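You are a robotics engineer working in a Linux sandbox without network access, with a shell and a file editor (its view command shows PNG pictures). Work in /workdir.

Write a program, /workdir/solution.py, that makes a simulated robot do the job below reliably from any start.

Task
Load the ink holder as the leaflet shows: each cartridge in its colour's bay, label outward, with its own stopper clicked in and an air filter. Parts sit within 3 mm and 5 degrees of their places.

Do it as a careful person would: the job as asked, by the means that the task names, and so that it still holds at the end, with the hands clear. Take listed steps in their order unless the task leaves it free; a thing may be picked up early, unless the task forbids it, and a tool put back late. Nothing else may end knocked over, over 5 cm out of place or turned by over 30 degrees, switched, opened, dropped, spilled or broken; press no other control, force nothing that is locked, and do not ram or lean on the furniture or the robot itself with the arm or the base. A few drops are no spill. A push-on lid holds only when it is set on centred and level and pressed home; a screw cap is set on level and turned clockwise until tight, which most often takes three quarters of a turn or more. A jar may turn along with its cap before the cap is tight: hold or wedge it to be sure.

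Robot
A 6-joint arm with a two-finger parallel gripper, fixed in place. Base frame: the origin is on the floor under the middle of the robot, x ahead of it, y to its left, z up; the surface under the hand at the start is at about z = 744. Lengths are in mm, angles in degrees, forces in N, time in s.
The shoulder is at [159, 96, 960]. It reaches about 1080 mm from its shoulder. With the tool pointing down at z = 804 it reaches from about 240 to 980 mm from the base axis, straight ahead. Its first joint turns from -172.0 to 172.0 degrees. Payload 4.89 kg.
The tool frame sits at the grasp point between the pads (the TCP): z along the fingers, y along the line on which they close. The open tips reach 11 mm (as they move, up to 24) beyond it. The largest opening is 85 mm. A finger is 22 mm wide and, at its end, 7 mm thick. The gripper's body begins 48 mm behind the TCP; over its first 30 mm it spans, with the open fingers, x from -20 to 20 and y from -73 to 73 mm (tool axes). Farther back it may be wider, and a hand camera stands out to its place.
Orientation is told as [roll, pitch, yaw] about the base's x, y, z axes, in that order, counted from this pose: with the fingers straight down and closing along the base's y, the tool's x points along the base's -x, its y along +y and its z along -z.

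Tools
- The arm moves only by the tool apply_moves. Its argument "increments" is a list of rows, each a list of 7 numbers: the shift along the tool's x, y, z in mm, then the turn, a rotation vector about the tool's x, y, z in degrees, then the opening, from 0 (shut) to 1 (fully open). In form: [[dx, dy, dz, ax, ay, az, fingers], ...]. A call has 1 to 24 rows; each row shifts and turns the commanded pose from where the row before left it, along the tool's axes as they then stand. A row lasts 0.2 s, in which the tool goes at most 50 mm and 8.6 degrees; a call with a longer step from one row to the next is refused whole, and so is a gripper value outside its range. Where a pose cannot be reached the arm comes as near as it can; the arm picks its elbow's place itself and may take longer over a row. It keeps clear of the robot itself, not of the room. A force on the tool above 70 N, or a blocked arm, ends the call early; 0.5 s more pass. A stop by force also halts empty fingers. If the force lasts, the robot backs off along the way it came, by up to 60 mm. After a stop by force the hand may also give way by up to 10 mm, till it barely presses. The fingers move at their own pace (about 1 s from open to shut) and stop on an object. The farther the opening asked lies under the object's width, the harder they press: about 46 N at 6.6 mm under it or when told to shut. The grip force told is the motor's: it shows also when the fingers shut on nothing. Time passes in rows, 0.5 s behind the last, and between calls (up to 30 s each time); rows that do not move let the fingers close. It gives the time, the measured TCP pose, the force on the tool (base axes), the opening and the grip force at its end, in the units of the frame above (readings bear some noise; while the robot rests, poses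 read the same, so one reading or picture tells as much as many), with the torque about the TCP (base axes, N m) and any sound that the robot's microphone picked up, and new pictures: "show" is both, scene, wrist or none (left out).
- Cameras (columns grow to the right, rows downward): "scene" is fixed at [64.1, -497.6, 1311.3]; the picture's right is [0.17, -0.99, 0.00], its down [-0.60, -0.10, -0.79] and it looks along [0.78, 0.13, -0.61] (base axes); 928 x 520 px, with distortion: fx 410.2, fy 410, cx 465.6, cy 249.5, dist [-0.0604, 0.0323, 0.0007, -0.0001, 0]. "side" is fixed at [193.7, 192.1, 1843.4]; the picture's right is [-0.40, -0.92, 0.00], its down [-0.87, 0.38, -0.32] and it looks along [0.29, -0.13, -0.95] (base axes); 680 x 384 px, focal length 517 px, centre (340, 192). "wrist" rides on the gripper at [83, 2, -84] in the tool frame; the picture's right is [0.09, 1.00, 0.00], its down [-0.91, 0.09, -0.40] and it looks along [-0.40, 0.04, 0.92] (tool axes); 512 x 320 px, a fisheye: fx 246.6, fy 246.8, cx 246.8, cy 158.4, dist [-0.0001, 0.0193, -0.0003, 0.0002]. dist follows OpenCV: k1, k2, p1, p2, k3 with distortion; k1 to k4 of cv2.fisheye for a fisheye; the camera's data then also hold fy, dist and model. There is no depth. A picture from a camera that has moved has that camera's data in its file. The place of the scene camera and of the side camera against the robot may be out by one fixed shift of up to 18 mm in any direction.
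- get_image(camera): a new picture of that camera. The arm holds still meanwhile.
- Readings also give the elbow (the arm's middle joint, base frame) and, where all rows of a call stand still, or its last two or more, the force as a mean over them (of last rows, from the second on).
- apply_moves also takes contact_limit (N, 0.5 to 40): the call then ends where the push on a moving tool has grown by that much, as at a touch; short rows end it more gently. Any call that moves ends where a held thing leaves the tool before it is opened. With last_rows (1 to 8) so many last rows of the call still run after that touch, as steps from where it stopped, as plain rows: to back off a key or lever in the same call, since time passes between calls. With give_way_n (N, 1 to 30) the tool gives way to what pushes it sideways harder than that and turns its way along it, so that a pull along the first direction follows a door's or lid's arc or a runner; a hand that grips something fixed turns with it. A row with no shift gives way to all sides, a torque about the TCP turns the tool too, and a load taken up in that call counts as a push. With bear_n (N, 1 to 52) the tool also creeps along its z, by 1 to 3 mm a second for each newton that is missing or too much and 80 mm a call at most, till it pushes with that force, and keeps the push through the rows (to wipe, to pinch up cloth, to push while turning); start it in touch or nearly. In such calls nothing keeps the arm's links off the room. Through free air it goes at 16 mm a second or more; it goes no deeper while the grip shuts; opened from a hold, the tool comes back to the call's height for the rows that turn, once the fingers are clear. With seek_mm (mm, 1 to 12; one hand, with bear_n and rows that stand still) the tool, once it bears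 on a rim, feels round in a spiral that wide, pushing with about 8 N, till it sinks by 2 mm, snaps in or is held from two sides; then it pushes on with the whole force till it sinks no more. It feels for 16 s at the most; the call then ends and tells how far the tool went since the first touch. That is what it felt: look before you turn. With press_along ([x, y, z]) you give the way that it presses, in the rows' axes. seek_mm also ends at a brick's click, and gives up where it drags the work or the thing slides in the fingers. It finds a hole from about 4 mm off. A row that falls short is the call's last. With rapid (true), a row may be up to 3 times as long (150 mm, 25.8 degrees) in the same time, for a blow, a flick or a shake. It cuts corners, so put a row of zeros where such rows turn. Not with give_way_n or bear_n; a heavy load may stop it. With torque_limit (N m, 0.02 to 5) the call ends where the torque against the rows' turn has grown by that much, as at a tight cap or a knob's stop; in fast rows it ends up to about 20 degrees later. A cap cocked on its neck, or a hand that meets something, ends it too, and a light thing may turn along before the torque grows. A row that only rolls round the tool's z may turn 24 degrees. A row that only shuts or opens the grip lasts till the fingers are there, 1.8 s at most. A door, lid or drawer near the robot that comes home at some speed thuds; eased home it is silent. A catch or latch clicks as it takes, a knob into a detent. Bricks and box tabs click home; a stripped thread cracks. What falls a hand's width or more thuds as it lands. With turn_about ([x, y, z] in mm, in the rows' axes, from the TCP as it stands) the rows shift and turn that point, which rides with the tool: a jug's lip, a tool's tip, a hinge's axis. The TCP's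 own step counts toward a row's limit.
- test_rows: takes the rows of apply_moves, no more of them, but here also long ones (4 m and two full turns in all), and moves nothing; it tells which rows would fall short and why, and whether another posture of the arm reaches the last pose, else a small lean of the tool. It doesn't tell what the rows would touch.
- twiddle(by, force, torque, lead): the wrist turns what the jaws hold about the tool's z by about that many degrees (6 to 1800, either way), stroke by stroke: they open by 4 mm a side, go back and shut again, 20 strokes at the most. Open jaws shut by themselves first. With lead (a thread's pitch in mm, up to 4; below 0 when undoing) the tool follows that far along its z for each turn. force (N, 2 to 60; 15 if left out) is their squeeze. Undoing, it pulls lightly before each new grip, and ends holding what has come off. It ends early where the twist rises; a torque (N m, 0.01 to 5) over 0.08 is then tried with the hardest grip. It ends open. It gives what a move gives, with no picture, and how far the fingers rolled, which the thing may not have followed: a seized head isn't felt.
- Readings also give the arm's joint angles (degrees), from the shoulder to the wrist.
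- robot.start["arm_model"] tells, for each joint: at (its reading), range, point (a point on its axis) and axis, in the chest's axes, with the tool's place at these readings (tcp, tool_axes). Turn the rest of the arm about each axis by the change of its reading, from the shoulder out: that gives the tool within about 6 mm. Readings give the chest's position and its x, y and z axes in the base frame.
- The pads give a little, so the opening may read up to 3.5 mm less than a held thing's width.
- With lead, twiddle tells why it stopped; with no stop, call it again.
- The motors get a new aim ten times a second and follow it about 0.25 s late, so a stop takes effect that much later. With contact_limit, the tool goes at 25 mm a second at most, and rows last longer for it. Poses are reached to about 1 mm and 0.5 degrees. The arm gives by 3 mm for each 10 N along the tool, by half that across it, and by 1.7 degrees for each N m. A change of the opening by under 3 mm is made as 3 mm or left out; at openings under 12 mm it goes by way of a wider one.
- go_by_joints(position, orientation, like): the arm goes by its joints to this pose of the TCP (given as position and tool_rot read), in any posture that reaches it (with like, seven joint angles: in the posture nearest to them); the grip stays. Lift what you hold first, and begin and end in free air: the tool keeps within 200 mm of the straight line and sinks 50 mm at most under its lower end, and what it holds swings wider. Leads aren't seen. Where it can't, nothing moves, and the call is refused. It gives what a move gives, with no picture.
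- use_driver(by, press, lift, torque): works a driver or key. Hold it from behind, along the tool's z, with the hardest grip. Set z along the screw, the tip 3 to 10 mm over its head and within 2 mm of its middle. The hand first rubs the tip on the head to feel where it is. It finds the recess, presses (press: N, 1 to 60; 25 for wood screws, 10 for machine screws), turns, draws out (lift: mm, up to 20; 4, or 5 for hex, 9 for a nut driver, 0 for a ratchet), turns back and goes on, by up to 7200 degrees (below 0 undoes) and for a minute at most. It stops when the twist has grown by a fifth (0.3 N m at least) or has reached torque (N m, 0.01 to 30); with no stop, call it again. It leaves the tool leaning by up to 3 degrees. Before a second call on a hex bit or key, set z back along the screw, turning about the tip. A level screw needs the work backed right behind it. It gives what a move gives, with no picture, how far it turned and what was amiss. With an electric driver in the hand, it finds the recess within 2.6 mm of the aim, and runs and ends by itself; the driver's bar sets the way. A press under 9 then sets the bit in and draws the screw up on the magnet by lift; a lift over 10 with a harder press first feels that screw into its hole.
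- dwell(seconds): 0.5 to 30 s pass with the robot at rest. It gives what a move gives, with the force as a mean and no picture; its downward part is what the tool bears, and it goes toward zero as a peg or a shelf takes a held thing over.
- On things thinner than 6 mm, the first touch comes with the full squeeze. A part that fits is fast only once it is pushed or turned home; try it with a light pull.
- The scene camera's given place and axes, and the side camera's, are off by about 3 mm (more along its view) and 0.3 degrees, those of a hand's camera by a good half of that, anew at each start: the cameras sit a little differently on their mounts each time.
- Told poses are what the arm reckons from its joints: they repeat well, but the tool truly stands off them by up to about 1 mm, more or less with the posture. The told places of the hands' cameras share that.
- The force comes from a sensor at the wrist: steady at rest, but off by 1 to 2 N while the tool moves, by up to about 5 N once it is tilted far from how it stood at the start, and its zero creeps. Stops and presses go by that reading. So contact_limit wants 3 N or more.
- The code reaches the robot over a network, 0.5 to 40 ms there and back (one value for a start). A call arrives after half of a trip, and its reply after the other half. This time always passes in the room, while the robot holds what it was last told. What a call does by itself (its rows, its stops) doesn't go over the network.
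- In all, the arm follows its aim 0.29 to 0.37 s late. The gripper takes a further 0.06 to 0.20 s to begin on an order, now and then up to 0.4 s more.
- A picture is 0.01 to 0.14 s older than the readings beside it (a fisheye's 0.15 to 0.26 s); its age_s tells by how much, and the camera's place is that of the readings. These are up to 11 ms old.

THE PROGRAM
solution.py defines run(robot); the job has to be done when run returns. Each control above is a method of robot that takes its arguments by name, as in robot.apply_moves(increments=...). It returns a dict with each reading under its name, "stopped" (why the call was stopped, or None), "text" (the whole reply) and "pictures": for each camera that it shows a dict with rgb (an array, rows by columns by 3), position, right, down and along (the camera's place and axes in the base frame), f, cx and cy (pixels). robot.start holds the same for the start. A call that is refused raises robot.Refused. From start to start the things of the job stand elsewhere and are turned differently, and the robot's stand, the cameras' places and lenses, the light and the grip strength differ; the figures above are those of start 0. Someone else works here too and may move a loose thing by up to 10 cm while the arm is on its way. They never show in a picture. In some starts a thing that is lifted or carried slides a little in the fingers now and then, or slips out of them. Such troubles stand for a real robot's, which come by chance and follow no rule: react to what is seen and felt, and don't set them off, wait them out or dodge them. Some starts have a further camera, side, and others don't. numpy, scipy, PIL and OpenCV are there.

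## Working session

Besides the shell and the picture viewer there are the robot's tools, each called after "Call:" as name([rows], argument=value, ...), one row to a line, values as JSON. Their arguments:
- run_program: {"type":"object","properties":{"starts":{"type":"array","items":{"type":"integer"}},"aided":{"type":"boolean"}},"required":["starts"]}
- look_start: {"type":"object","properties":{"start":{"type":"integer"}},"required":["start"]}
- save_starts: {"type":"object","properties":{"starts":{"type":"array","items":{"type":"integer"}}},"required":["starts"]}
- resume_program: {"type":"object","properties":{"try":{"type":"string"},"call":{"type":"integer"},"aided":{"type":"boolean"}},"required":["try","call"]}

Start 0 reads:
clock: 0.0
position: [426.1, -186.5, 1101.6]
tool_rot: [0.0, 0.1, 0.0]
contact_force: [0.0, 0.0, 0.0]
moment: [0.0, 0.0, 0.0]
gripper_width: 85.0
grip_force: 0.1
joint angles: [-46.0, -13.9, 0.0, 108.1, 94.2, 90.1, -46.0]
elbow: [-6.1, 78.2, 1372.9]
chest position: [-0.1, 0.0, 959.9]
chest axes: [[1.0, 0.0, 0.0], [0.0, 1.0, 0.0], [0.0, 0.0, 1.0]]
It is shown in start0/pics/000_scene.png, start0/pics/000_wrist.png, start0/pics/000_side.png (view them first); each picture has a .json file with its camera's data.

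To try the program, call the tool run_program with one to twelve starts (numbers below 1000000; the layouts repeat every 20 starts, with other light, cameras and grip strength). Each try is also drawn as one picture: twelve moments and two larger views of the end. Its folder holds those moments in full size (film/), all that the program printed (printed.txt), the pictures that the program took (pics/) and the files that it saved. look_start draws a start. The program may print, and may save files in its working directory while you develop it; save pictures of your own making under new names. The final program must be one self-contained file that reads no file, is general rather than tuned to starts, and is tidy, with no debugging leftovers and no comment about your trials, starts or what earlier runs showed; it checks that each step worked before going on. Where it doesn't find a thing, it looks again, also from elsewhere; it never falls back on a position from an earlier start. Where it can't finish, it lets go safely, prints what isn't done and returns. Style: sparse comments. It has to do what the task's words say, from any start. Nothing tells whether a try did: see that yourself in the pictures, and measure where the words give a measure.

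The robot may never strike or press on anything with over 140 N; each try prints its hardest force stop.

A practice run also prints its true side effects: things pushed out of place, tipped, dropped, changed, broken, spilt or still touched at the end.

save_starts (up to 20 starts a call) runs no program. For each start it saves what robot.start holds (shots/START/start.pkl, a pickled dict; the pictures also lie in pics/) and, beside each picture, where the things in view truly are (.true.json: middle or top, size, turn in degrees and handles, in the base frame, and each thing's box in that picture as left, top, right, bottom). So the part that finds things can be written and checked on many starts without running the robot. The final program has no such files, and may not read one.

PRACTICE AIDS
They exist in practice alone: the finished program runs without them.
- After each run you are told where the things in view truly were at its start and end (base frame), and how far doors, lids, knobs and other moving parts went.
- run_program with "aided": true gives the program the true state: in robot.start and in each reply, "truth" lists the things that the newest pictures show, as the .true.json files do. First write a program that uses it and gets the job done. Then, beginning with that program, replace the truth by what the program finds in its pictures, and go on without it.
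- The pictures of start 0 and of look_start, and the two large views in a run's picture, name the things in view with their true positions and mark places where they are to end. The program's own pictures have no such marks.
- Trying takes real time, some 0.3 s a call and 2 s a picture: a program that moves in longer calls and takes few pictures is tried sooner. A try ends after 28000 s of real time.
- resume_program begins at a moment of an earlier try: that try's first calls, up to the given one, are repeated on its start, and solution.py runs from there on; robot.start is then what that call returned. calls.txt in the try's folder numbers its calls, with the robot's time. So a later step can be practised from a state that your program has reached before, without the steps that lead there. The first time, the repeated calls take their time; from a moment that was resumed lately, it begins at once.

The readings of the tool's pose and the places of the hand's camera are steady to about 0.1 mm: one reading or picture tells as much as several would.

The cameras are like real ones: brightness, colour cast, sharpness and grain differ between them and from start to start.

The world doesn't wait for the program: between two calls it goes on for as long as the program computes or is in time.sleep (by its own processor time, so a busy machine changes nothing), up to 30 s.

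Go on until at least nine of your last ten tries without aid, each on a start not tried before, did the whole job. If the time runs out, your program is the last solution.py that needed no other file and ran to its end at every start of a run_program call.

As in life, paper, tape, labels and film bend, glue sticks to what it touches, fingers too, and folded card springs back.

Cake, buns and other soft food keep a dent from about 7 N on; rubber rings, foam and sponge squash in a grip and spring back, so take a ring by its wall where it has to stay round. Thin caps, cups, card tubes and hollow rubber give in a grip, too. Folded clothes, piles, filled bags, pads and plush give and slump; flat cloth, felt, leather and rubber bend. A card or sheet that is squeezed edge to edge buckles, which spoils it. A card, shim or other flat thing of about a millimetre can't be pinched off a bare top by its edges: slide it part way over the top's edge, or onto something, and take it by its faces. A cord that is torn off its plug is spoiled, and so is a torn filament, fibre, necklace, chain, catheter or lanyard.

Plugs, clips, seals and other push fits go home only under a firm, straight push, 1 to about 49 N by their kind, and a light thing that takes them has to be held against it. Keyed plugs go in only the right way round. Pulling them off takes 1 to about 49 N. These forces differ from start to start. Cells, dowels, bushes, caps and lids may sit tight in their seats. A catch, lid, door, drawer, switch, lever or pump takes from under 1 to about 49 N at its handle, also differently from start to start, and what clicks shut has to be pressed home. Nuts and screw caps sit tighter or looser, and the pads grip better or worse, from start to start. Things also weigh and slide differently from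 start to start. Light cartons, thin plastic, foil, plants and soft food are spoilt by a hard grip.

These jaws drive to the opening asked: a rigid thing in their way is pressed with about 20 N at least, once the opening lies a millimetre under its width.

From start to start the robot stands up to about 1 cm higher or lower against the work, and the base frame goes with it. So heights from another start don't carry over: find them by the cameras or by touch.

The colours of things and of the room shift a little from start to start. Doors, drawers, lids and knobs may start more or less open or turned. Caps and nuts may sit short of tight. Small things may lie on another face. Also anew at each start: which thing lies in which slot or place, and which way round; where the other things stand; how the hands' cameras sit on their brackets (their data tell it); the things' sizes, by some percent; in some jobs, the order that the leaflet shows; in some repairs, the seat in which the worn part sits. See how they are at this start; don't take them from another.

```bash
cd /workdir; ls -laR . | head -50; cat start0/pics/*.json; nproc; python3 -c "import cv2,sys; print(cv2.__version__, sys.version)"
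```

```text
.:
total 16
drwxr-xr-x  4 agent agent 4096 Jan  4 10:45 .
drwxr-xr-x 22 root  root  4096 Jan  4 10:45 ..
drwxr-xr-x  2 agent agent 4096 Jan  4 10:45 pics
drwxr-xr-x  3 agent agent 4096 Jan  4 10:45 start0

./pics:
total 8
drwxr-xr-x 2 agent agent 4096 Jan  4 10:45 .
drwxr-xr-x 4 agent agent 4096 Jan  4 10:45 ..

./start0:
total 12
drwxr-xr-x 3 agent agent 4096 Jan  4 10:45 .
drwxr-xr-x 4 agent agent 4096 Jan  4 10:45 ..
drwxr-xr-x 2 agent agent 4096 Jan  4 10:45 pics

./start0/pics:
total 1172
drwxr-xr-x 2 agent agent   4096 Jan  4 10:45 .
drwxr-xr-x 3 agent agent   4096 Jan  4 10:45 ..
-rw-r--r-- 1 agent agent    275 Jan  1  1970 000_scene.json
-rw-r--r-- 1 agent agent 562380 Jan  1  1970 000_scene.png
-rw-r--r-- 1 agent agent    194 Jan  1  1970 000_side.json
-rw-r--r-- 1 agent agent 360966 Jan  1  1970 000_side.png
-rw-r--r-- 1 agent agent    274 Jan  1  1970 000_wrist.json
-rw-r--r-- 1 agent agent 247916 Jan  1  1970 000_wrist.png
{"position": [64.1, -497.6, 1311.3], "right": [0.1655, -0.9862, 0.0], "down": [-0.5999, -0.1007, -0.7937], "along": [0.7828, 0.1314, -0.6083], "f": 410.2, "cx": 465.6, "cy": 249.5, "fy": 410.0, "dist": [-0.0604, 0.0323, 0.0007, -0.0001, 0], "model": "radial", "age_s": 0.139}{"position": [193.7, 192.1, 1843.4], "right": [-0.3991, -0.9169, 0.0], "down": [-0.8685, 0.378, -0.3206], "along": [0.294, -0.128, -0.9472], "f": 516.6, "cx": 340.0, "cy": 192.0, "age_s": 0.129}{"position": [343.8, -184.8, 1183.6], "right": [-0.0939, 0.9956, 0.0001], "down": [0.9136, 0.0861, 0.3976], "along": [0.3958, 0.0375, -0.9176], "f": 246.6, "cx": 246.8, "cy": 158.4, "fy": 246.8, "dist": [-0.0001, 0.0193, -0.0003, 0.0002], "model": "fisheye", "age_s": 0.191}2
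4.12.0 3.13.15 (main, Aug  5 2026, 12:25:43) [GCC 15.3.0]
```

View /workdir/start0/pics/000_scene.png

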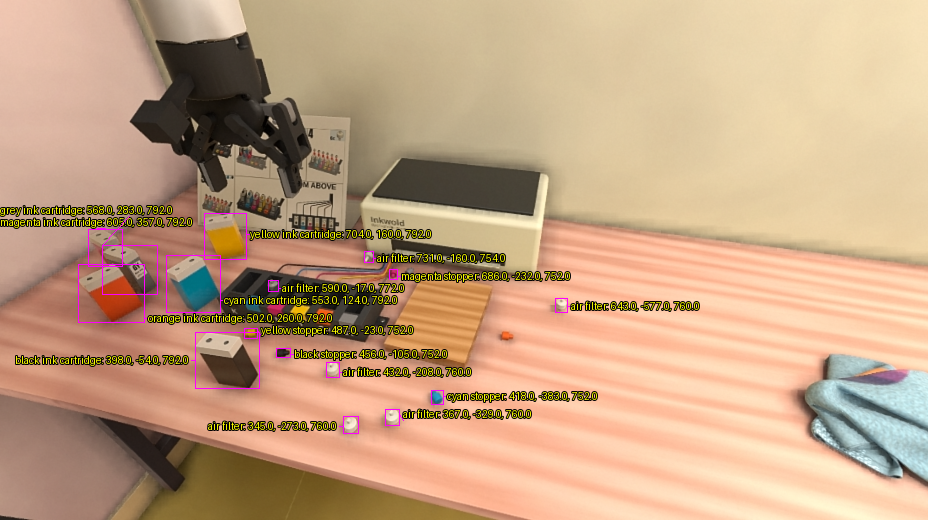

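View /workdir/start0/pics/000_wrist.png

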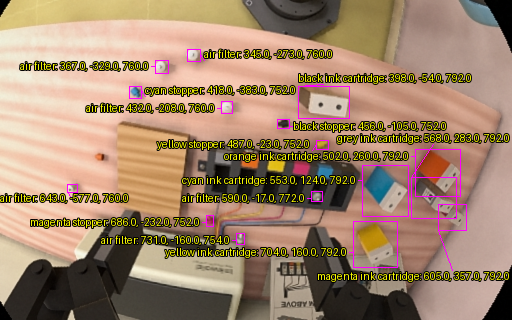

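View /workdir/start0/pics/000_side.png

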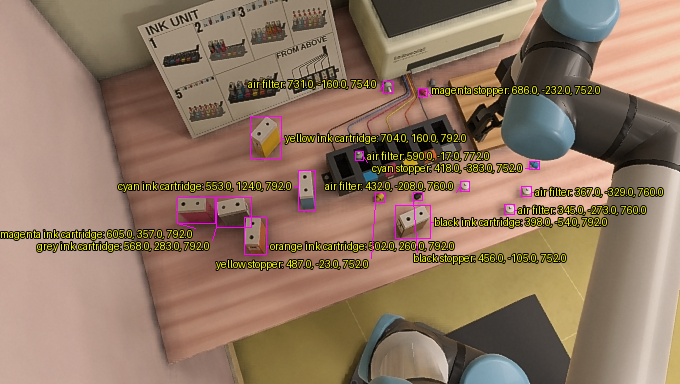

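Call:
save_starts(starts=[0,1,2,3,4,5,6,7,8,9,10,11,12,13,14,15,16,17,18,19])

```text
shots/0: start.pkl, pics/000_scene.true.json, pics/000_wrist.true.json, pics/000_side.true.json
shots/1: start.pkl, pics/000_scene.true.json, pics/000_wrist.true.json, pics/000_side.true.json
shots/2: start.pkl, pics/000_scene.true.json, pics/000_wrist.true.json, pics/000_side.true.json
shots/3: start.pkl, pics/000_scene.true.json, pics/000_wrist.true.json, pics/000_side.true.json
shots/4: start.pkl, pics/000_scene.true.json, pics/000_wrist.true.json, pics/000_side.true.json
shots/5: start.pkl, pics/000_scene.true.json, pics/000_wrist.true.json, pics/000_side.true.json
shots/6: start.pkl, pics/000_scene.true.json, pics/000_wrist.true.json, pics/000_side.true.json
shots/7: start.pkl, pics/000_scene.true.json, pics/000_wrist.true.json, pics/000_side.true.json
shots/8: start.pkl, pics/000_scene.true.json, pics/000_wrist.true.json, pics/000_side.true.json
shots/9: start.pkl, pics/000_scene.true.json, pics/000_wrist.true.json, pics/000_side.true.json
shots/10: start.pkl, pics/000_scene.true.json, pics/000_wrist.true.json, pics/000_side.true.json
shots/11: start.pkl, pics/000_scene.true.json, pics/000_wrist.true.json, pics/000_side.true.json
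shots/12: start.pkl, pics/000_scene.true.json, pics/000_wrist.true.json, pics/000_side.true.json
shots/13: start.pkl, pics/000_scene.true.json, pics/000_wrist.true.json, pics/000_side.true.json
shots/14: start.pkl, pics/000_scene.true.json, pics/000_wrist.true.json, pics/000_side.true.json
shots/15: start.pkl, pics/000_scene.true.json, pics/000_wrist.true.json, pics/000_side.true.json
shots/16: start.pkl, pics/000_scene.true.json, pics/000_wrist.true.json, pics/000_side.true.json
shots/17: start.pkl, pics/000_scene.true.json, pics/000_wrist.true.json, pics/000_side.true.json
shots/18: start.pkl, pics/000_scene.true.json, pics/000_wrist.true.json, pics/000_side.true.json
shots/19: start.pkl, pics/000_scene.true.json, pics/000_wrist.true.json, pics/000_side.true.json
```

Call:
look_start(start=1)

```text
clock: 0.0
position: [455.8, 280.0, 1022.0]
tool_rot: [0.0, 0.1, 0.0]
contact_force: [0.0, 0.0, 0.0]
moment: [0.0, 0.0, 0.0]
gripper_width: 85.1
grip_force: 0.0
joint angles: [19.2, -0.9, 0.0, 108.8, 107.9, 90.0, 19.3]
elbow: [50.9, 4.0, 1385.1]
chest position: [-0.0, -0.1, 959.9]
chest axes: [[1.0, 0.0, 0.0], [0.0, 1.0, 0.0], [0.0, 0.0, 1.0]]
pictures: runs/002_start1/pics/000_scene.png, runs/002_start1/pics/000_wrist.png, runs/002_start1/pics/000_side.png
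```

```bash
cd /workdir; cat shots/0/pics/000_scene.true.json; echo; python3 -c "
import pickle
d=pickle.load(open('shots/0/start.pkl','rb'))
for k,v in d.items():
    if k!='pictures': print(k,v)
for k,v in d['pictures'].items():
    print(k,{a:(b if a!='rgb' else b.shape) for a,b in v.items()})
"
```

```text
{"time_s": 0.0, "things": [{"name": "black ink cartridge", "centre": [398.0, -54.0, 792.0], "size": [28.0, 56.0, 95.0], "yaw": -179.0, "tilt": 0, "foot_top_z": [744.0, 839.0], "box": [195, 332, 259, 388]}, {"name": "air filter", "centre": [590.0, -17.0, 772.0], "size": [19.0, 19.0, 31.0], "yaw": -105.0, "tilt": 1, "foot_top_z": [756.0, 787.0], "box": [268, 280, 278, 291]}, {"name": "cyan ink cartridge", "centre": [553.0, 124.0, 792.0], "size": [28.0, 56.0, 95.0], "yaw": 72.0, "tilt": 0, "foot_top_z": [744.0, 839.0], "box": [166, 255, 220, 312]}, {"name": "air filter", "centre": [367.0, -329.0, 760.0], "size": [19.0, 19.0, 31.0], "yaw": -72.0, "tilt": 0, "foot_top_z": [744.0, 775.0], "box": [385, 409, 399, 425]}, {"name": "magenta ink cartridge", "centre": [605.0, 357.0, 792.0], "size": [28.0, 56.0, 95.0], "yaw": 160.0, "tilt": 0, "foot_top_z": [744.0, 839.0], "box": [88, 229, 122, 266]}, {"name": "air filter", "centre": [345.0, -273.0, 760.0], "size": [19.0, 19.0, 31.0], "yaw": -126.0, "tilt": 0, "foot_top_z": [744.0, 775.0], "box": [343, 416, 358, 433]}, {"name": "yellow ink cartridge", "centre": [704.0, 160.0, 792.0], "size": [28.0, 56.0, 95.0], "yaw": -150.0, "tilt": 0, "foot_top_z": [744.0, 839.0], "box": [204, 213, 246, 259]}, {"name": "air filter", "centre": [643.0, -577.0, 760.0], "size": [19.0, 19.0, 31.0], "yaw": 111.0, "tilt": 0, "foot_top_z": [744.0, 775.0], "box": [555, 298, 567, 312]}, {"name": "orange ink cartridge", "centre": [502.0, 260.0, 792.0],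 "size": [28.0, 56.0, 95.0], "yaw": -115.0, "tilt": 0, "foot_top_z": [744.0, 839.0], "box": [78, 264, 144, 322]}, {"name": "air filter", "centre": [432.0, -208.0, 760.0], "size": [19.0, 19.0, 31.0], "yaw": -125.0, "tilt": 0, "foot_top_z": [744.0, 775.0], "box": [326, 362, 339, 377]}, {"name": "grey ink cartridge", "centre": [568.0, 283.0, 792.0], "size": [28.0, 56.0, 95.0], "yaw": -11.0, "tilt": 0, "foot_top_z": [744.0, 839.0], "box": [102, 245, 157, 294]}, {"name": "air filter", "centre": [731.0, -160.0, 754.0], "size": [19.0, 19.0, 31.0], "yaw": 81.0, "tilt": 91, "foot_top_z": [742.0, 765.0], "box": [364, 251, 373, 262]}, {"name": "black stopper", "centre": [456.0, -105.0, 752.0], "size": [15.0, 15.0, 20.0], "yaw": 102.0, "tilt": 91, "foot_top_z": [744.0, 759.0], "box": [276, 348, 290, 357]}, {"name": "cyan stopper", "centre": [418.0, -383.0, 752.0], "size": [15.0, 15.0, 20.0], "yaw": -139.0, "tilt": 91, "foot_top_z": [744.0, 759.0], "box": [431, 390, 443, 404]}, {"name": "magenta stopper", "centre": [686.0, -232.0, 752.0], "size": [15.0, 15.0, 20.0], "yaw": 10.0, "tilt": 91, "foot_top_z": [744.0, 759.0], "box": [389, 269, 397, 279]}, {"name": "yellow stopper", "centre": [487.0, -23.0, 752.0], "size": [15.0, 15.0, 20.0], "yaw": -61.0, "tilt": 91, "foot_top_z": [744.0, 759.0], "box": [244, 328, 257, 338]}]}
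stopped None
text clock: 0.0
position: [426.1, -186.5, 1101.6]
tool_rot: [0.0, 0.1, 0.0]
contact_force: [0.0, 0.0, 0.0]
moment: [0.0, 0.0, 0.0]
gripper_width: 85.0
grip_force: 0.1
joint angles: [-46.0, -13.9, 0.0, 108.1, 94.2, 90.1, -46.0]
elbow: [-6.1, 78.2, 1372.9]
chest position: [-0.1, 0.0, 959.9]
chest axes: [[1.0, 0.0, 0.0], [0.0, 1.0, 0.0], [0.0, 0.0, 1.0]]
clock 0.0
position [426.1, -186.5, 1101.6]
tool_rot [0.0, 0.1, 0.0]
contact_force [0.0, 0.0, 0.0]
moment [0.0, 0.0, 0.0]
gripper_width 85.0
grip_force 0.1
joint angles [-46.0, -13.9, 0.0, 108.1, 94.2, 90.1, -46.0]
elbow [-6.1, 78.2, 1372.9]
chest position [-0.1, 0.0, 959.9]
chest axes [[1.0, 0.0, 0.0], [0.0, 1.0, 0.0], [0.0, 0.0, 1.0]]
arm_model {'at': [-45.99, -13.91, 0.0, 108.13, 94.21, 90.07, -46.01], 'range': [[-170.0, 170.0], [-95.0, 112.0], [0.0, 0.0], [2.0, 164.0], [-66.0, 273.0], [-170.0, 170.0], [-175.0, 175.0]], 'point': [[60.0, 0.0, 0.0], [159.2, 95.9, 0.0], [159.2, 95.9, 0.0], [-6.0, 78.4, 412.5], [265.7, -202.8, 383.7], [357.0, -114.5, 383.7], [426.4, -186.5, 283.7]], 'axis': [[0.0, 0.0, 1.0], [0.7192, 0.6948, 0.0], [0.0, 0.0, 0.0], [0.7192, 0.6948, 0.0], [-0.7192, -0.6948, 0.0], [-0.6948, 0.7192, 0.0002], [-0.0011, -0.0007, -1.0]], 'slides': [False, False, False, False, False, False, False], 'tcp': [426.2, -186.6, 141.6], 'tool_axes': [[-1.0, -0.0004, 0.0011], [-0.0004, 1.0, -0.0007], [-0.0011, -0.0007, -1.0]]}
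scene {'position': array([  64.1, -497.6, 1311.3]), 'right': array([ 0.1655, -0.9862,  0.    ]), 'down': array([-0.5999, -0.1007, -0.7937]), 'along': array([ 0.7828,  0.1314, -0.6083]), 'f': 410.2, 'cx': 465.6, 'cy': 249.5, 'fy': 410.0, 'dist': array([-0.0604,  0.0323,  0.0007, -0.0001,  0.    ]), 'model': 'radial', 'age_s': 0.139, 'rgb': (520, 928, 3)}
wrist {'position': array([ 343.8, -184.8, 1183.6]), 'right': array([-9.390e-02,  9.956e-01,  1.000e-04]), 'down': array([0.9136, 0.0861, 0.3976]), 'along': array([ 0.3958,  0.0375, -0.9176]), 'f': 246.6, 'cx': 246.8, 'cy': 158.4, 'fy': 246.8, 'dist': array([-0.0001,  0.0193, -0.0003,  0.0002]), 'model': 'fisheye', 'age_s': 0.191, 'rgb': (320, 512, 3)}
side {'position': array([ 193.7,  192.1, 1843.4]), 'right': array([-0.3991, -0.9169,  0.    ]), 'down': array([-0.8685,  0.378 , -0.3206]), 'along': array([ 0.294 , -0.128 , -0.9472]), 'f': 516.6, 'cx': 340.0, 'cy': 192.0, 'age_s': 0.129, 'rgb': (384, 680, 3)}
```

View /workdir/runs/002_start1/pics/000_scene.png

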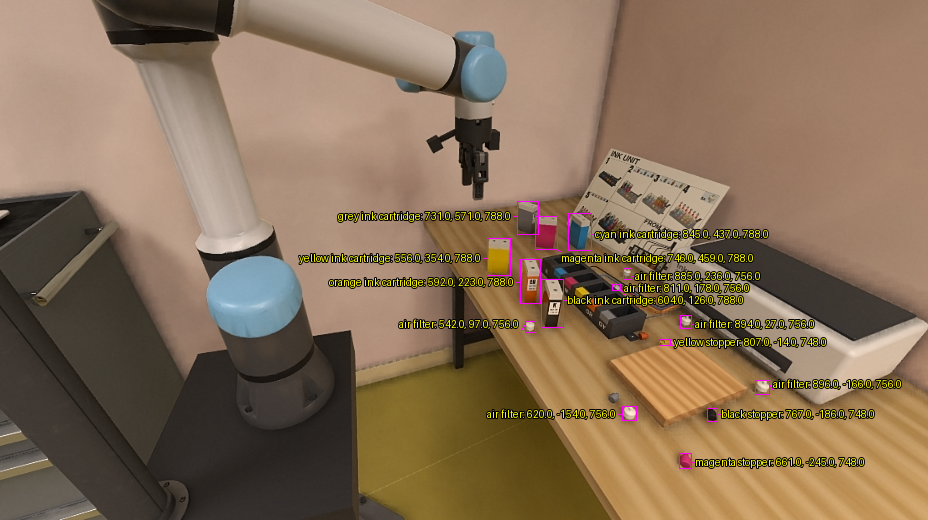

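View /workdir/runs/002_start1/pics/000_wrist.png

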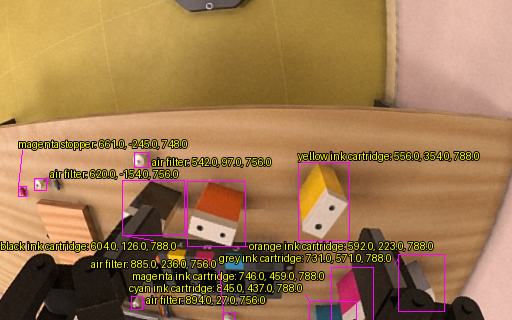

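View /workdir/runs/002_start1/pics/000_side.png

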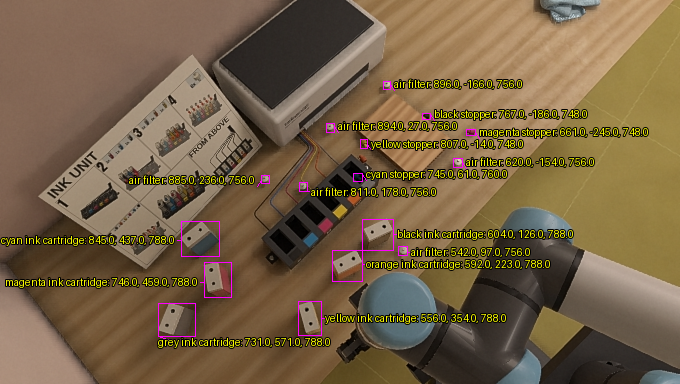

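```bash
cd /workdir; cat > survey.py <<'E'
import json,pickle,glob
for s in range(20):
    d=pickle.load(open(f'shots/{s}/start.pkl','rb'))
    th={}
    for f in glob.glob(f'shots/{s}/pics/*.true.json'):
        j=json.load(open(f))
        for t in j['things']:
            th[(t['name'],tuple(t.get('centre',t.get('top',[]))))]=t
    print('==',s,d['position'],list(d['pictures']),d['pictures']['scene']['position'],len(th))
    for k in sorted(th):
        t=th[k]
        if s<3 or ('cartridge' not in k[0] and 'stopper' not in k[0] and 'filter' not in k[0]): print('  ',{a:b for a,b in t.items() if a!='box'})
E
python3 survey.py
```

```text
== 0 [426.1, -186.5, 1101.6] ['scene', 'wrist', 'side'] [  64.1 -497.6 1311.3] 16
   {'name': 'air filter', 'centre': [345.0, -273.0, 760.0], 'size': [19.0, 19.0, 31.0], 'yaw': -126.0, 'tilt': 0, 'foot_top_z': [744.0, 775.0]}
   {'name': 'air filter', 'centre': [367.0, -329.0, 760.0], 'size': [19.0, 19.0, 31.0], 'yaw': -72.0, 'tilt': 0, 'foot_top_z': [744.0, 775.0]}
   {'name': 'air filter', 'centre': [432.0, -208.0, 760.0], 'size': [19.0, 19.0, 31.0], 'yaw': -125.0, 'tilt': 0, 'foot_top_z': [744.0, 775.0]}
   {'name': 'air filter', 'centre': [590.0, -17.0, 772.0], 'size': [19.0, 19.0, 31.0], 'yaw': -105.0, 'tilt': 1, 'foot_top_z': [756.0, 787.0]}
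   {'name': 'air filter', 'centre': [643.0, -577.0, 760.0], 'size': [19.0, 19.0, 31.0], 'yaw': 111.0, 'tilt': 0, 'foot_top_z': [744.0, 775.0]}
   {'name': 'air filter', 'centre': [731.0, -160.0, 754.0], 'size': [19.0, 19.0, 31.0], 'yaw': 81.0, 'tilt': 91, 'foot_top_z': [742.0, 765.0]}
   {'name': 'black ink cartridge', 'centre': [398.0, -54.0, 792.0], 'size': [28.0, 56.0, 95.0], 'yaw': -179.0, 'tilt': 0, 'foot_top_z': [744.0, 839.0]}
   {'name': 'black stopper', 'centre': [456.0, -105.0, 752.0], 'size': [15.0, 15.0, 20.0], 'yaw': 102.0, 'tilt': 91, 'foot_top_z': [744.0, 759.0]}
   {'name': 'cyan ink cartridge', 'centre': [553.0, 124.0, 792.0], 'size': [28.0, 56.0, 95.0], 'yaw': 72.0, 'tilt': 0, 'foot_top_z': [744.0, 839.0]}
   {'name': 'cyan stopper', 'centre': [418.0, -383.0, 752.0], 'size': [15.0, 15.0, 20.0], 'yaw': -139.0, 'tilt': 91, 'foot_top_z': [744.0, 759.0]}
   {'name': 'grey ink cartridge', 'centre': [568.0, 283.0, 792.0], 'size': [28.0, 56.0, 95.0], 'yaw': -11.0, 'tilt': 0, 'foot_top_z': [744.0, 839.0]}
   {'name': 'magenta ink cartridge', 'centre': [605.0, 357.0, 792.0], 'size': [28.0, 56.0, 95.0], 'yaw': 160.0, 'tilt': 0, 'foot_top_z': [744.0, 839.0]}
   {'name': 'magenta stopper', 'centre': [686.0, -232.0, 752.0], 'size': [15.0, 15.0, 20.0], 'yaw': 10.0, 'tilt': 91, 'foot_top_z': [744.0, 759.0]}
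   {'name': 'orange ink cartridge', 'centre': [502.0, 260.0, 792.0], 'size': [28.0, 56.0, 95.0], 'yaw': -115.0, 'tilt': 0, 'foot_top_z': [744.0, 839.0]}
   {'name': 'yellow ink cartridge', 'centre': [704.0, 160.0, 792.0], 'size': [28.0, 56.0, 95.0], 'yaw': -150.0, 'tilt': 0, 'foot_top_z': [744.0, 839.0]}
   {'name': 'yellow stopper', 'centre': [487.0, -23.0, 752.0], 'size': [15.0, 15.0, 20.0], 'yaw': -61.0, 'tilt': 91, 'foot_top_z': [744.0, 759.0]}
== 1 [455.8, 280.0, 1022.0] ['scene', 'wrist', 'side'] [ 223.7 -485.  1309.6] 16
   {'name': 'air filter', 'centre': [542.0, 97.0, 756.0], 'size': [19.0, 19.0, 31.0], 'yaw': 26.0, 'tilt': 0, 'foot_top_z': [741.0, 772.0]}
   {'name': 'air filter', 'centre': [620.0, -154.0, 756.0], 'size': [19.0, 19.0, 31.0], 'yaw': 85.0, 'tilt': 0, 'foot_top_z': [741.0, 772.0]}
   {'name': 'air filter', 'centre': [811.0, 178.0, 756.0], 'size': [19.0, 19.0, 31.0], 'yaw': -85.0, 'tilt': 0, 'foot_top_z': [741.0, 772.0]}
   {'name': 'air filter', 'centre': [885.0, 236.0, 756.0], 'size': [19.0, 19.0, 31.0], 'yaw': 40.0, 'tilt': 0, 'foot_top_z': [741.0, 772.0]}
   {'name': 'air filter', 'centre': [894.0, 27.0, 756.0], 'size': [19.0, 19.0, 31.0], 'yaw': -71.0, 'tilt': 0, 'foot_top_z': [741.0, 772.0]}
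   {'name': 'air filter', 'centre': [896.0, -166.0, 756.0], 'size': [19.0, 19.0, 31.0], 'yaw': -4.0, 'tilt': 0, 'foot_top_z': [741.0, 772.0]}
   {'name': 'black ink cartridge', 'centre': [604.0, 126.0, 788.0], 'size': [28.0, 56.0, 95.0], 'yaw': -15.0, 'tilt': 0, 'foot_top_z': [741.0, 836.0]}
   {'name': 'black stopper', 'centre': [767.0, -186.0, 748.0], 'size': [15.0, 15.0, 20.0], 'yaw': -129.0, 'tilt': 91, 'foot_top_z': [740.0, 756.0]}
   {'name': 'cyan ink cartridge', 'centre': [845.0, 437.0, 788.0], 'size': [28.0, 56.0, 95.0], 'yaw': -178.0, 'tilt': 0, 'foot_top_z': [741.0, 836.0]}
   {'name': 'cyan stopper', 'centre': [745.0, 61.0, 760.0], 'size': [15.0, 15.0, 20.0], 'yaw': 11.0, 'tilt': 91, 'foot_top_z': [752.0, 768.0]}
   {'name': 'grey ink cartridge', 'centre': [731.0, 571.0, 788.0], 'size': [28.0, 56.0, 95.0], 'yaw': 34.0, 'tilt': 0, 'foot_top_z': [741.0, 836.0]}
   {'name': 'magenta ink cartridge', 'centre': [746.0, 459.0, 788.0], 'size': [28.0, 56.0, 95.0], 'yaw': 65.0, 'tilt': 0, 'foot_top_z': [741.0, 836.0]}
   {'name': 'magenta stopper', 'centre': [661.0, -245.0, 748.0], 'size': [15.0, 15.0, 20.0], 'yaw': -135.0, 'tilt': 91, 'foot_top_z': [740.0, 756.0]}
   {'name': 'orange ink cartridge', 'centre': [592.0, 223.0, 788.0], 'size': [28.0, 56.0, 95.0], 'yaw': -12.0, 'tilt': 0, 'foot_top_z': [741.0, 836.0]}
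   {'name': 'yellow ink cartridge', 'centre': [556.0, 354.0, 788.0], 'size': [28.0, 56.0, 95.0], 'yaw': 68.0, 'tilt': 0, 'foot_top_z': [741.0, 836.0]}
   {'name': 'yellow stopper', 'centre': [807.0, -14.0, 748.0], 'size': [15.0, 15.0, 20.0], 'yaw': 67.0, 'tilt': 91, 'foot_top_z': [739.0, 757.0]}
== 2 [353.1, 383.6, 1049.1] ['scene', 'wrist', 'side'] [ 229.3 -490.  1465.3] 16
   {'name': 'air filter', 'centre': [551.0, -161.0, 754.0], 'size': [19.0, 19.0, 31.0], 'yaw': -63.0, 'tilt': 0, 'foot_top_z': [739.0, 770.0]}
   {'name': 'air filter', 'centre': [699.0, -191.0, 754.0], 'size': [19.0, 19.0, 31.0], 'yaw': -147.0, 'tilt': 0, 'foot_top_z': [739.0, 770.0]}
   {'name': 'air filter', 'centre': [703.0, -116.0, 754.0], 'size': [19.0, 19.0, 31.0], 'yaw': 154.0, 'tilt': 0, 'foot_top_z': [739.0, 770.0]}
   {'name': 'air filter', 'centre': [731.0, -224.0, 748.0], 'size': [19.0, 19.0, 31.0], 'yaw': -32.0, 'tilt': 91, 'foot_top_z': [735.0, 762.0]}
   {'name': 'air filter', 'centre': [741.0, -375.0, 754.0], 'size': [19.0, 19.0, 31.0], 'yaw': 167.0, 'tilt': 0, 'foot_top_z': [739.0, 770.0]}
   {'name': 'air filter', 'centre': [768.0, -202.0, 754.0], 'size': [19.0, 19.0, 31.0], 'yaw': 101.0, 'tilt': 0, 'foot_top_z': [739.0, 770.0]}
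   {'name': 'black ink cartridge', 'centre': [539.0, 270.0, 786.0], 'size': [28.0, 56.0, 95.0], 'yaw': 20.0, 'tilt': 0, 'foot_top_z': [739.0, 834.0]}
   {'name': 'black stopper', 'centre': [477.0, -59.0, 746.0], 'size': [15.0, 15.0, 20.0], 'yaw': -172.0, 'tilt': 91, 'foot_top_z': [739.0, 754.0]}
   {'name': 'cyan ink cartridge', 'centre': [649.0, 359.0, 786.0], 'size': [28.0, 56.0, 95.0], 'yaw': 69.0, 'tilt': 0, 'foot_top_z': [739.0, 834.0]}
   {'name': 'cyan stopper', 'centre': [440.0, 13.0, 746.0], 'size': [15.0, 15.0, 20.0], 'yaw': 16.0, 'tilt': 91, 'foot_top_z': [739.0, 754.0]}
   {'name': 'grey ink cartridge', 'centre': [619.0, 234.0, 786.0], 'size': [28.0, 56.0, 95.0], 'yaw': -164.0, 'tilt': 0, 'foot_top_z': [739.0, 834.0]}
   {'name': 'magenta ink cartridge', 'centre': [530.0, 195.0, 786.0], 'size': [28.0, 56.0, 95.0], 'yaw': -175.0, 'tilt': 0, 'foot_top_z': [739.0, 834.0]}
   {'name': 'magenta stopper', 'centre': [504.0, -170.0, 746.0], 'size': [15.0, 15.0, 20.0], 'yaw': 70.0, 'tilt': 91, 'foot_top_z': [739.0, 754.0]}
   {'name': 'orange ink cartridge', 'centre': [732.0, 230.0, 786.0], 'size': [28.0, 56.0, 95.0], 'yaw': 1.0, 'tilt': 0, 'foot_top_z': [739.0, 834.0]}
   {'name': 'yellow ink cartridge', 'centre': [491.0, 405.0, 786.0], 'size': [28.0, 56.0, 95.0], 'yaw': -174.0, 'tilt': 0, 'foot_top_z': [739.0, 834.0]}
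   {'name': 'yellow stopper', 'centre': [724.0, -298.0, 746.0], 'size': [15.0, 15.0, 20.0], 'yaw': -149.0, 'tilt': 91, 'foot_top_z': [739.0, 754.0]}
== 3 [474.2, -400.7, 1011.5] ['scene', 'wrist', 'side'] [  56.5 -488.1 1300.4] 16
== 4 [450.1, -179.6, 1103.5] ['scene', 'wrist', 'side'] [ 412.1 -642.2 1312.1] 16
== 5 [558.8, 38.8, 1002.8] ['scene', 'wrist', 'side'] [ 408.1 -641.2 1464.1] 16
== 6 [350.5, 392.7, 1029.8] ['scene', 'wrist', 'side'] [ 411.8 -640.8 1308. ] 16
== 7 [460.9, -232.0, 1079.2] ['scene', 'wrist', 'side'] [  64.2 -491.4 1312.9] 16
== 8 [564.5, -183.8, 1058.8] ['scene', 'wrist', 'side'] [  64.5 -498.6 1467.4] 16
== 9 [374.4, 283.3, 1090.5] ['scene', 'wrist', 'side'] [ 408.9 -490.  1457.6] 16
== 10 [494.9, 241.9, 1008.8] ['scene', 'wrist', 'side'] [ 401.7 -486.  1302.7] 16
== 11 [542.3, -195.4, 991.5] ['scene', 'wrist', 'side'] [  66.  -495.6 1301.3] 16
== 12 [287.7, 342.5, 1051.9] ['scene', 'wrist', 'side'] [ 402.5 -486.7 1315.3] 16
== 13 [627.3, -38.8, 1000.7] ['scene', 'wrist', 'side'] [ 233.2 -491.1 1301.9] 16
== 14 [390.7, 247.4, 1039.1] ['scene', 'wrist', 'side'] [  50.8 -636.5 1461. ] 16
== 15 [596.9, 80.7, 1077.0] ['scene', 'wrist', 'side'] [ 402.1 -635.8 1297.3] 16
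== 16 [575.5, 17.8, 1007.8] ['scene', 'wrist', 'side'] [  55.6 -486.5 1301.2] 16
== 17 [336.7, 449.0, 1093.2] ['scene', 'wrist', 'side'] [ 227.8 -487.9 1301.9] 16
== 18 [462.0, -79.7, 1059.6] ['scene', 'wrist', 'side'] [  66.5 -495.1 1322.4] 16
== 19 [500.9, -321.6, 1074.5] ['scene', 'wrist', 'side'] [ 235.9 -497.8 1311.4] 16
```

```bash
cd /workdir; mkdir -p v; cat > mont.py <<'E'
import pickle,numpy as np,cv2
for k in range(4):
    ims=[]
    for s in range(k*6,min(20,k*6+6)):
        d=pickle.load(open(f'shots/{s}/start.pkl','rb'))
        im=d['pictures']['side']['rgb'][:,:,::-1].copy()
        im=cv2.resize(im,None,fx=1.4,fy=1.4,interpolation=cv2.INTER_CUBIC)
        cv2.putText(im,str(s),(10,30),0,1,(0,255,0),2)
        ims.append(im)
    while len(ims)%2: ims.append(ims[0]*0)
    cv2.imwrite(f'v/side{k}.png',np.vstack([np.hstack(ims[i:i+2]) for i in range(0,len(ims),2)]))
E
python3 mont.py
```

```text
(no output)
```

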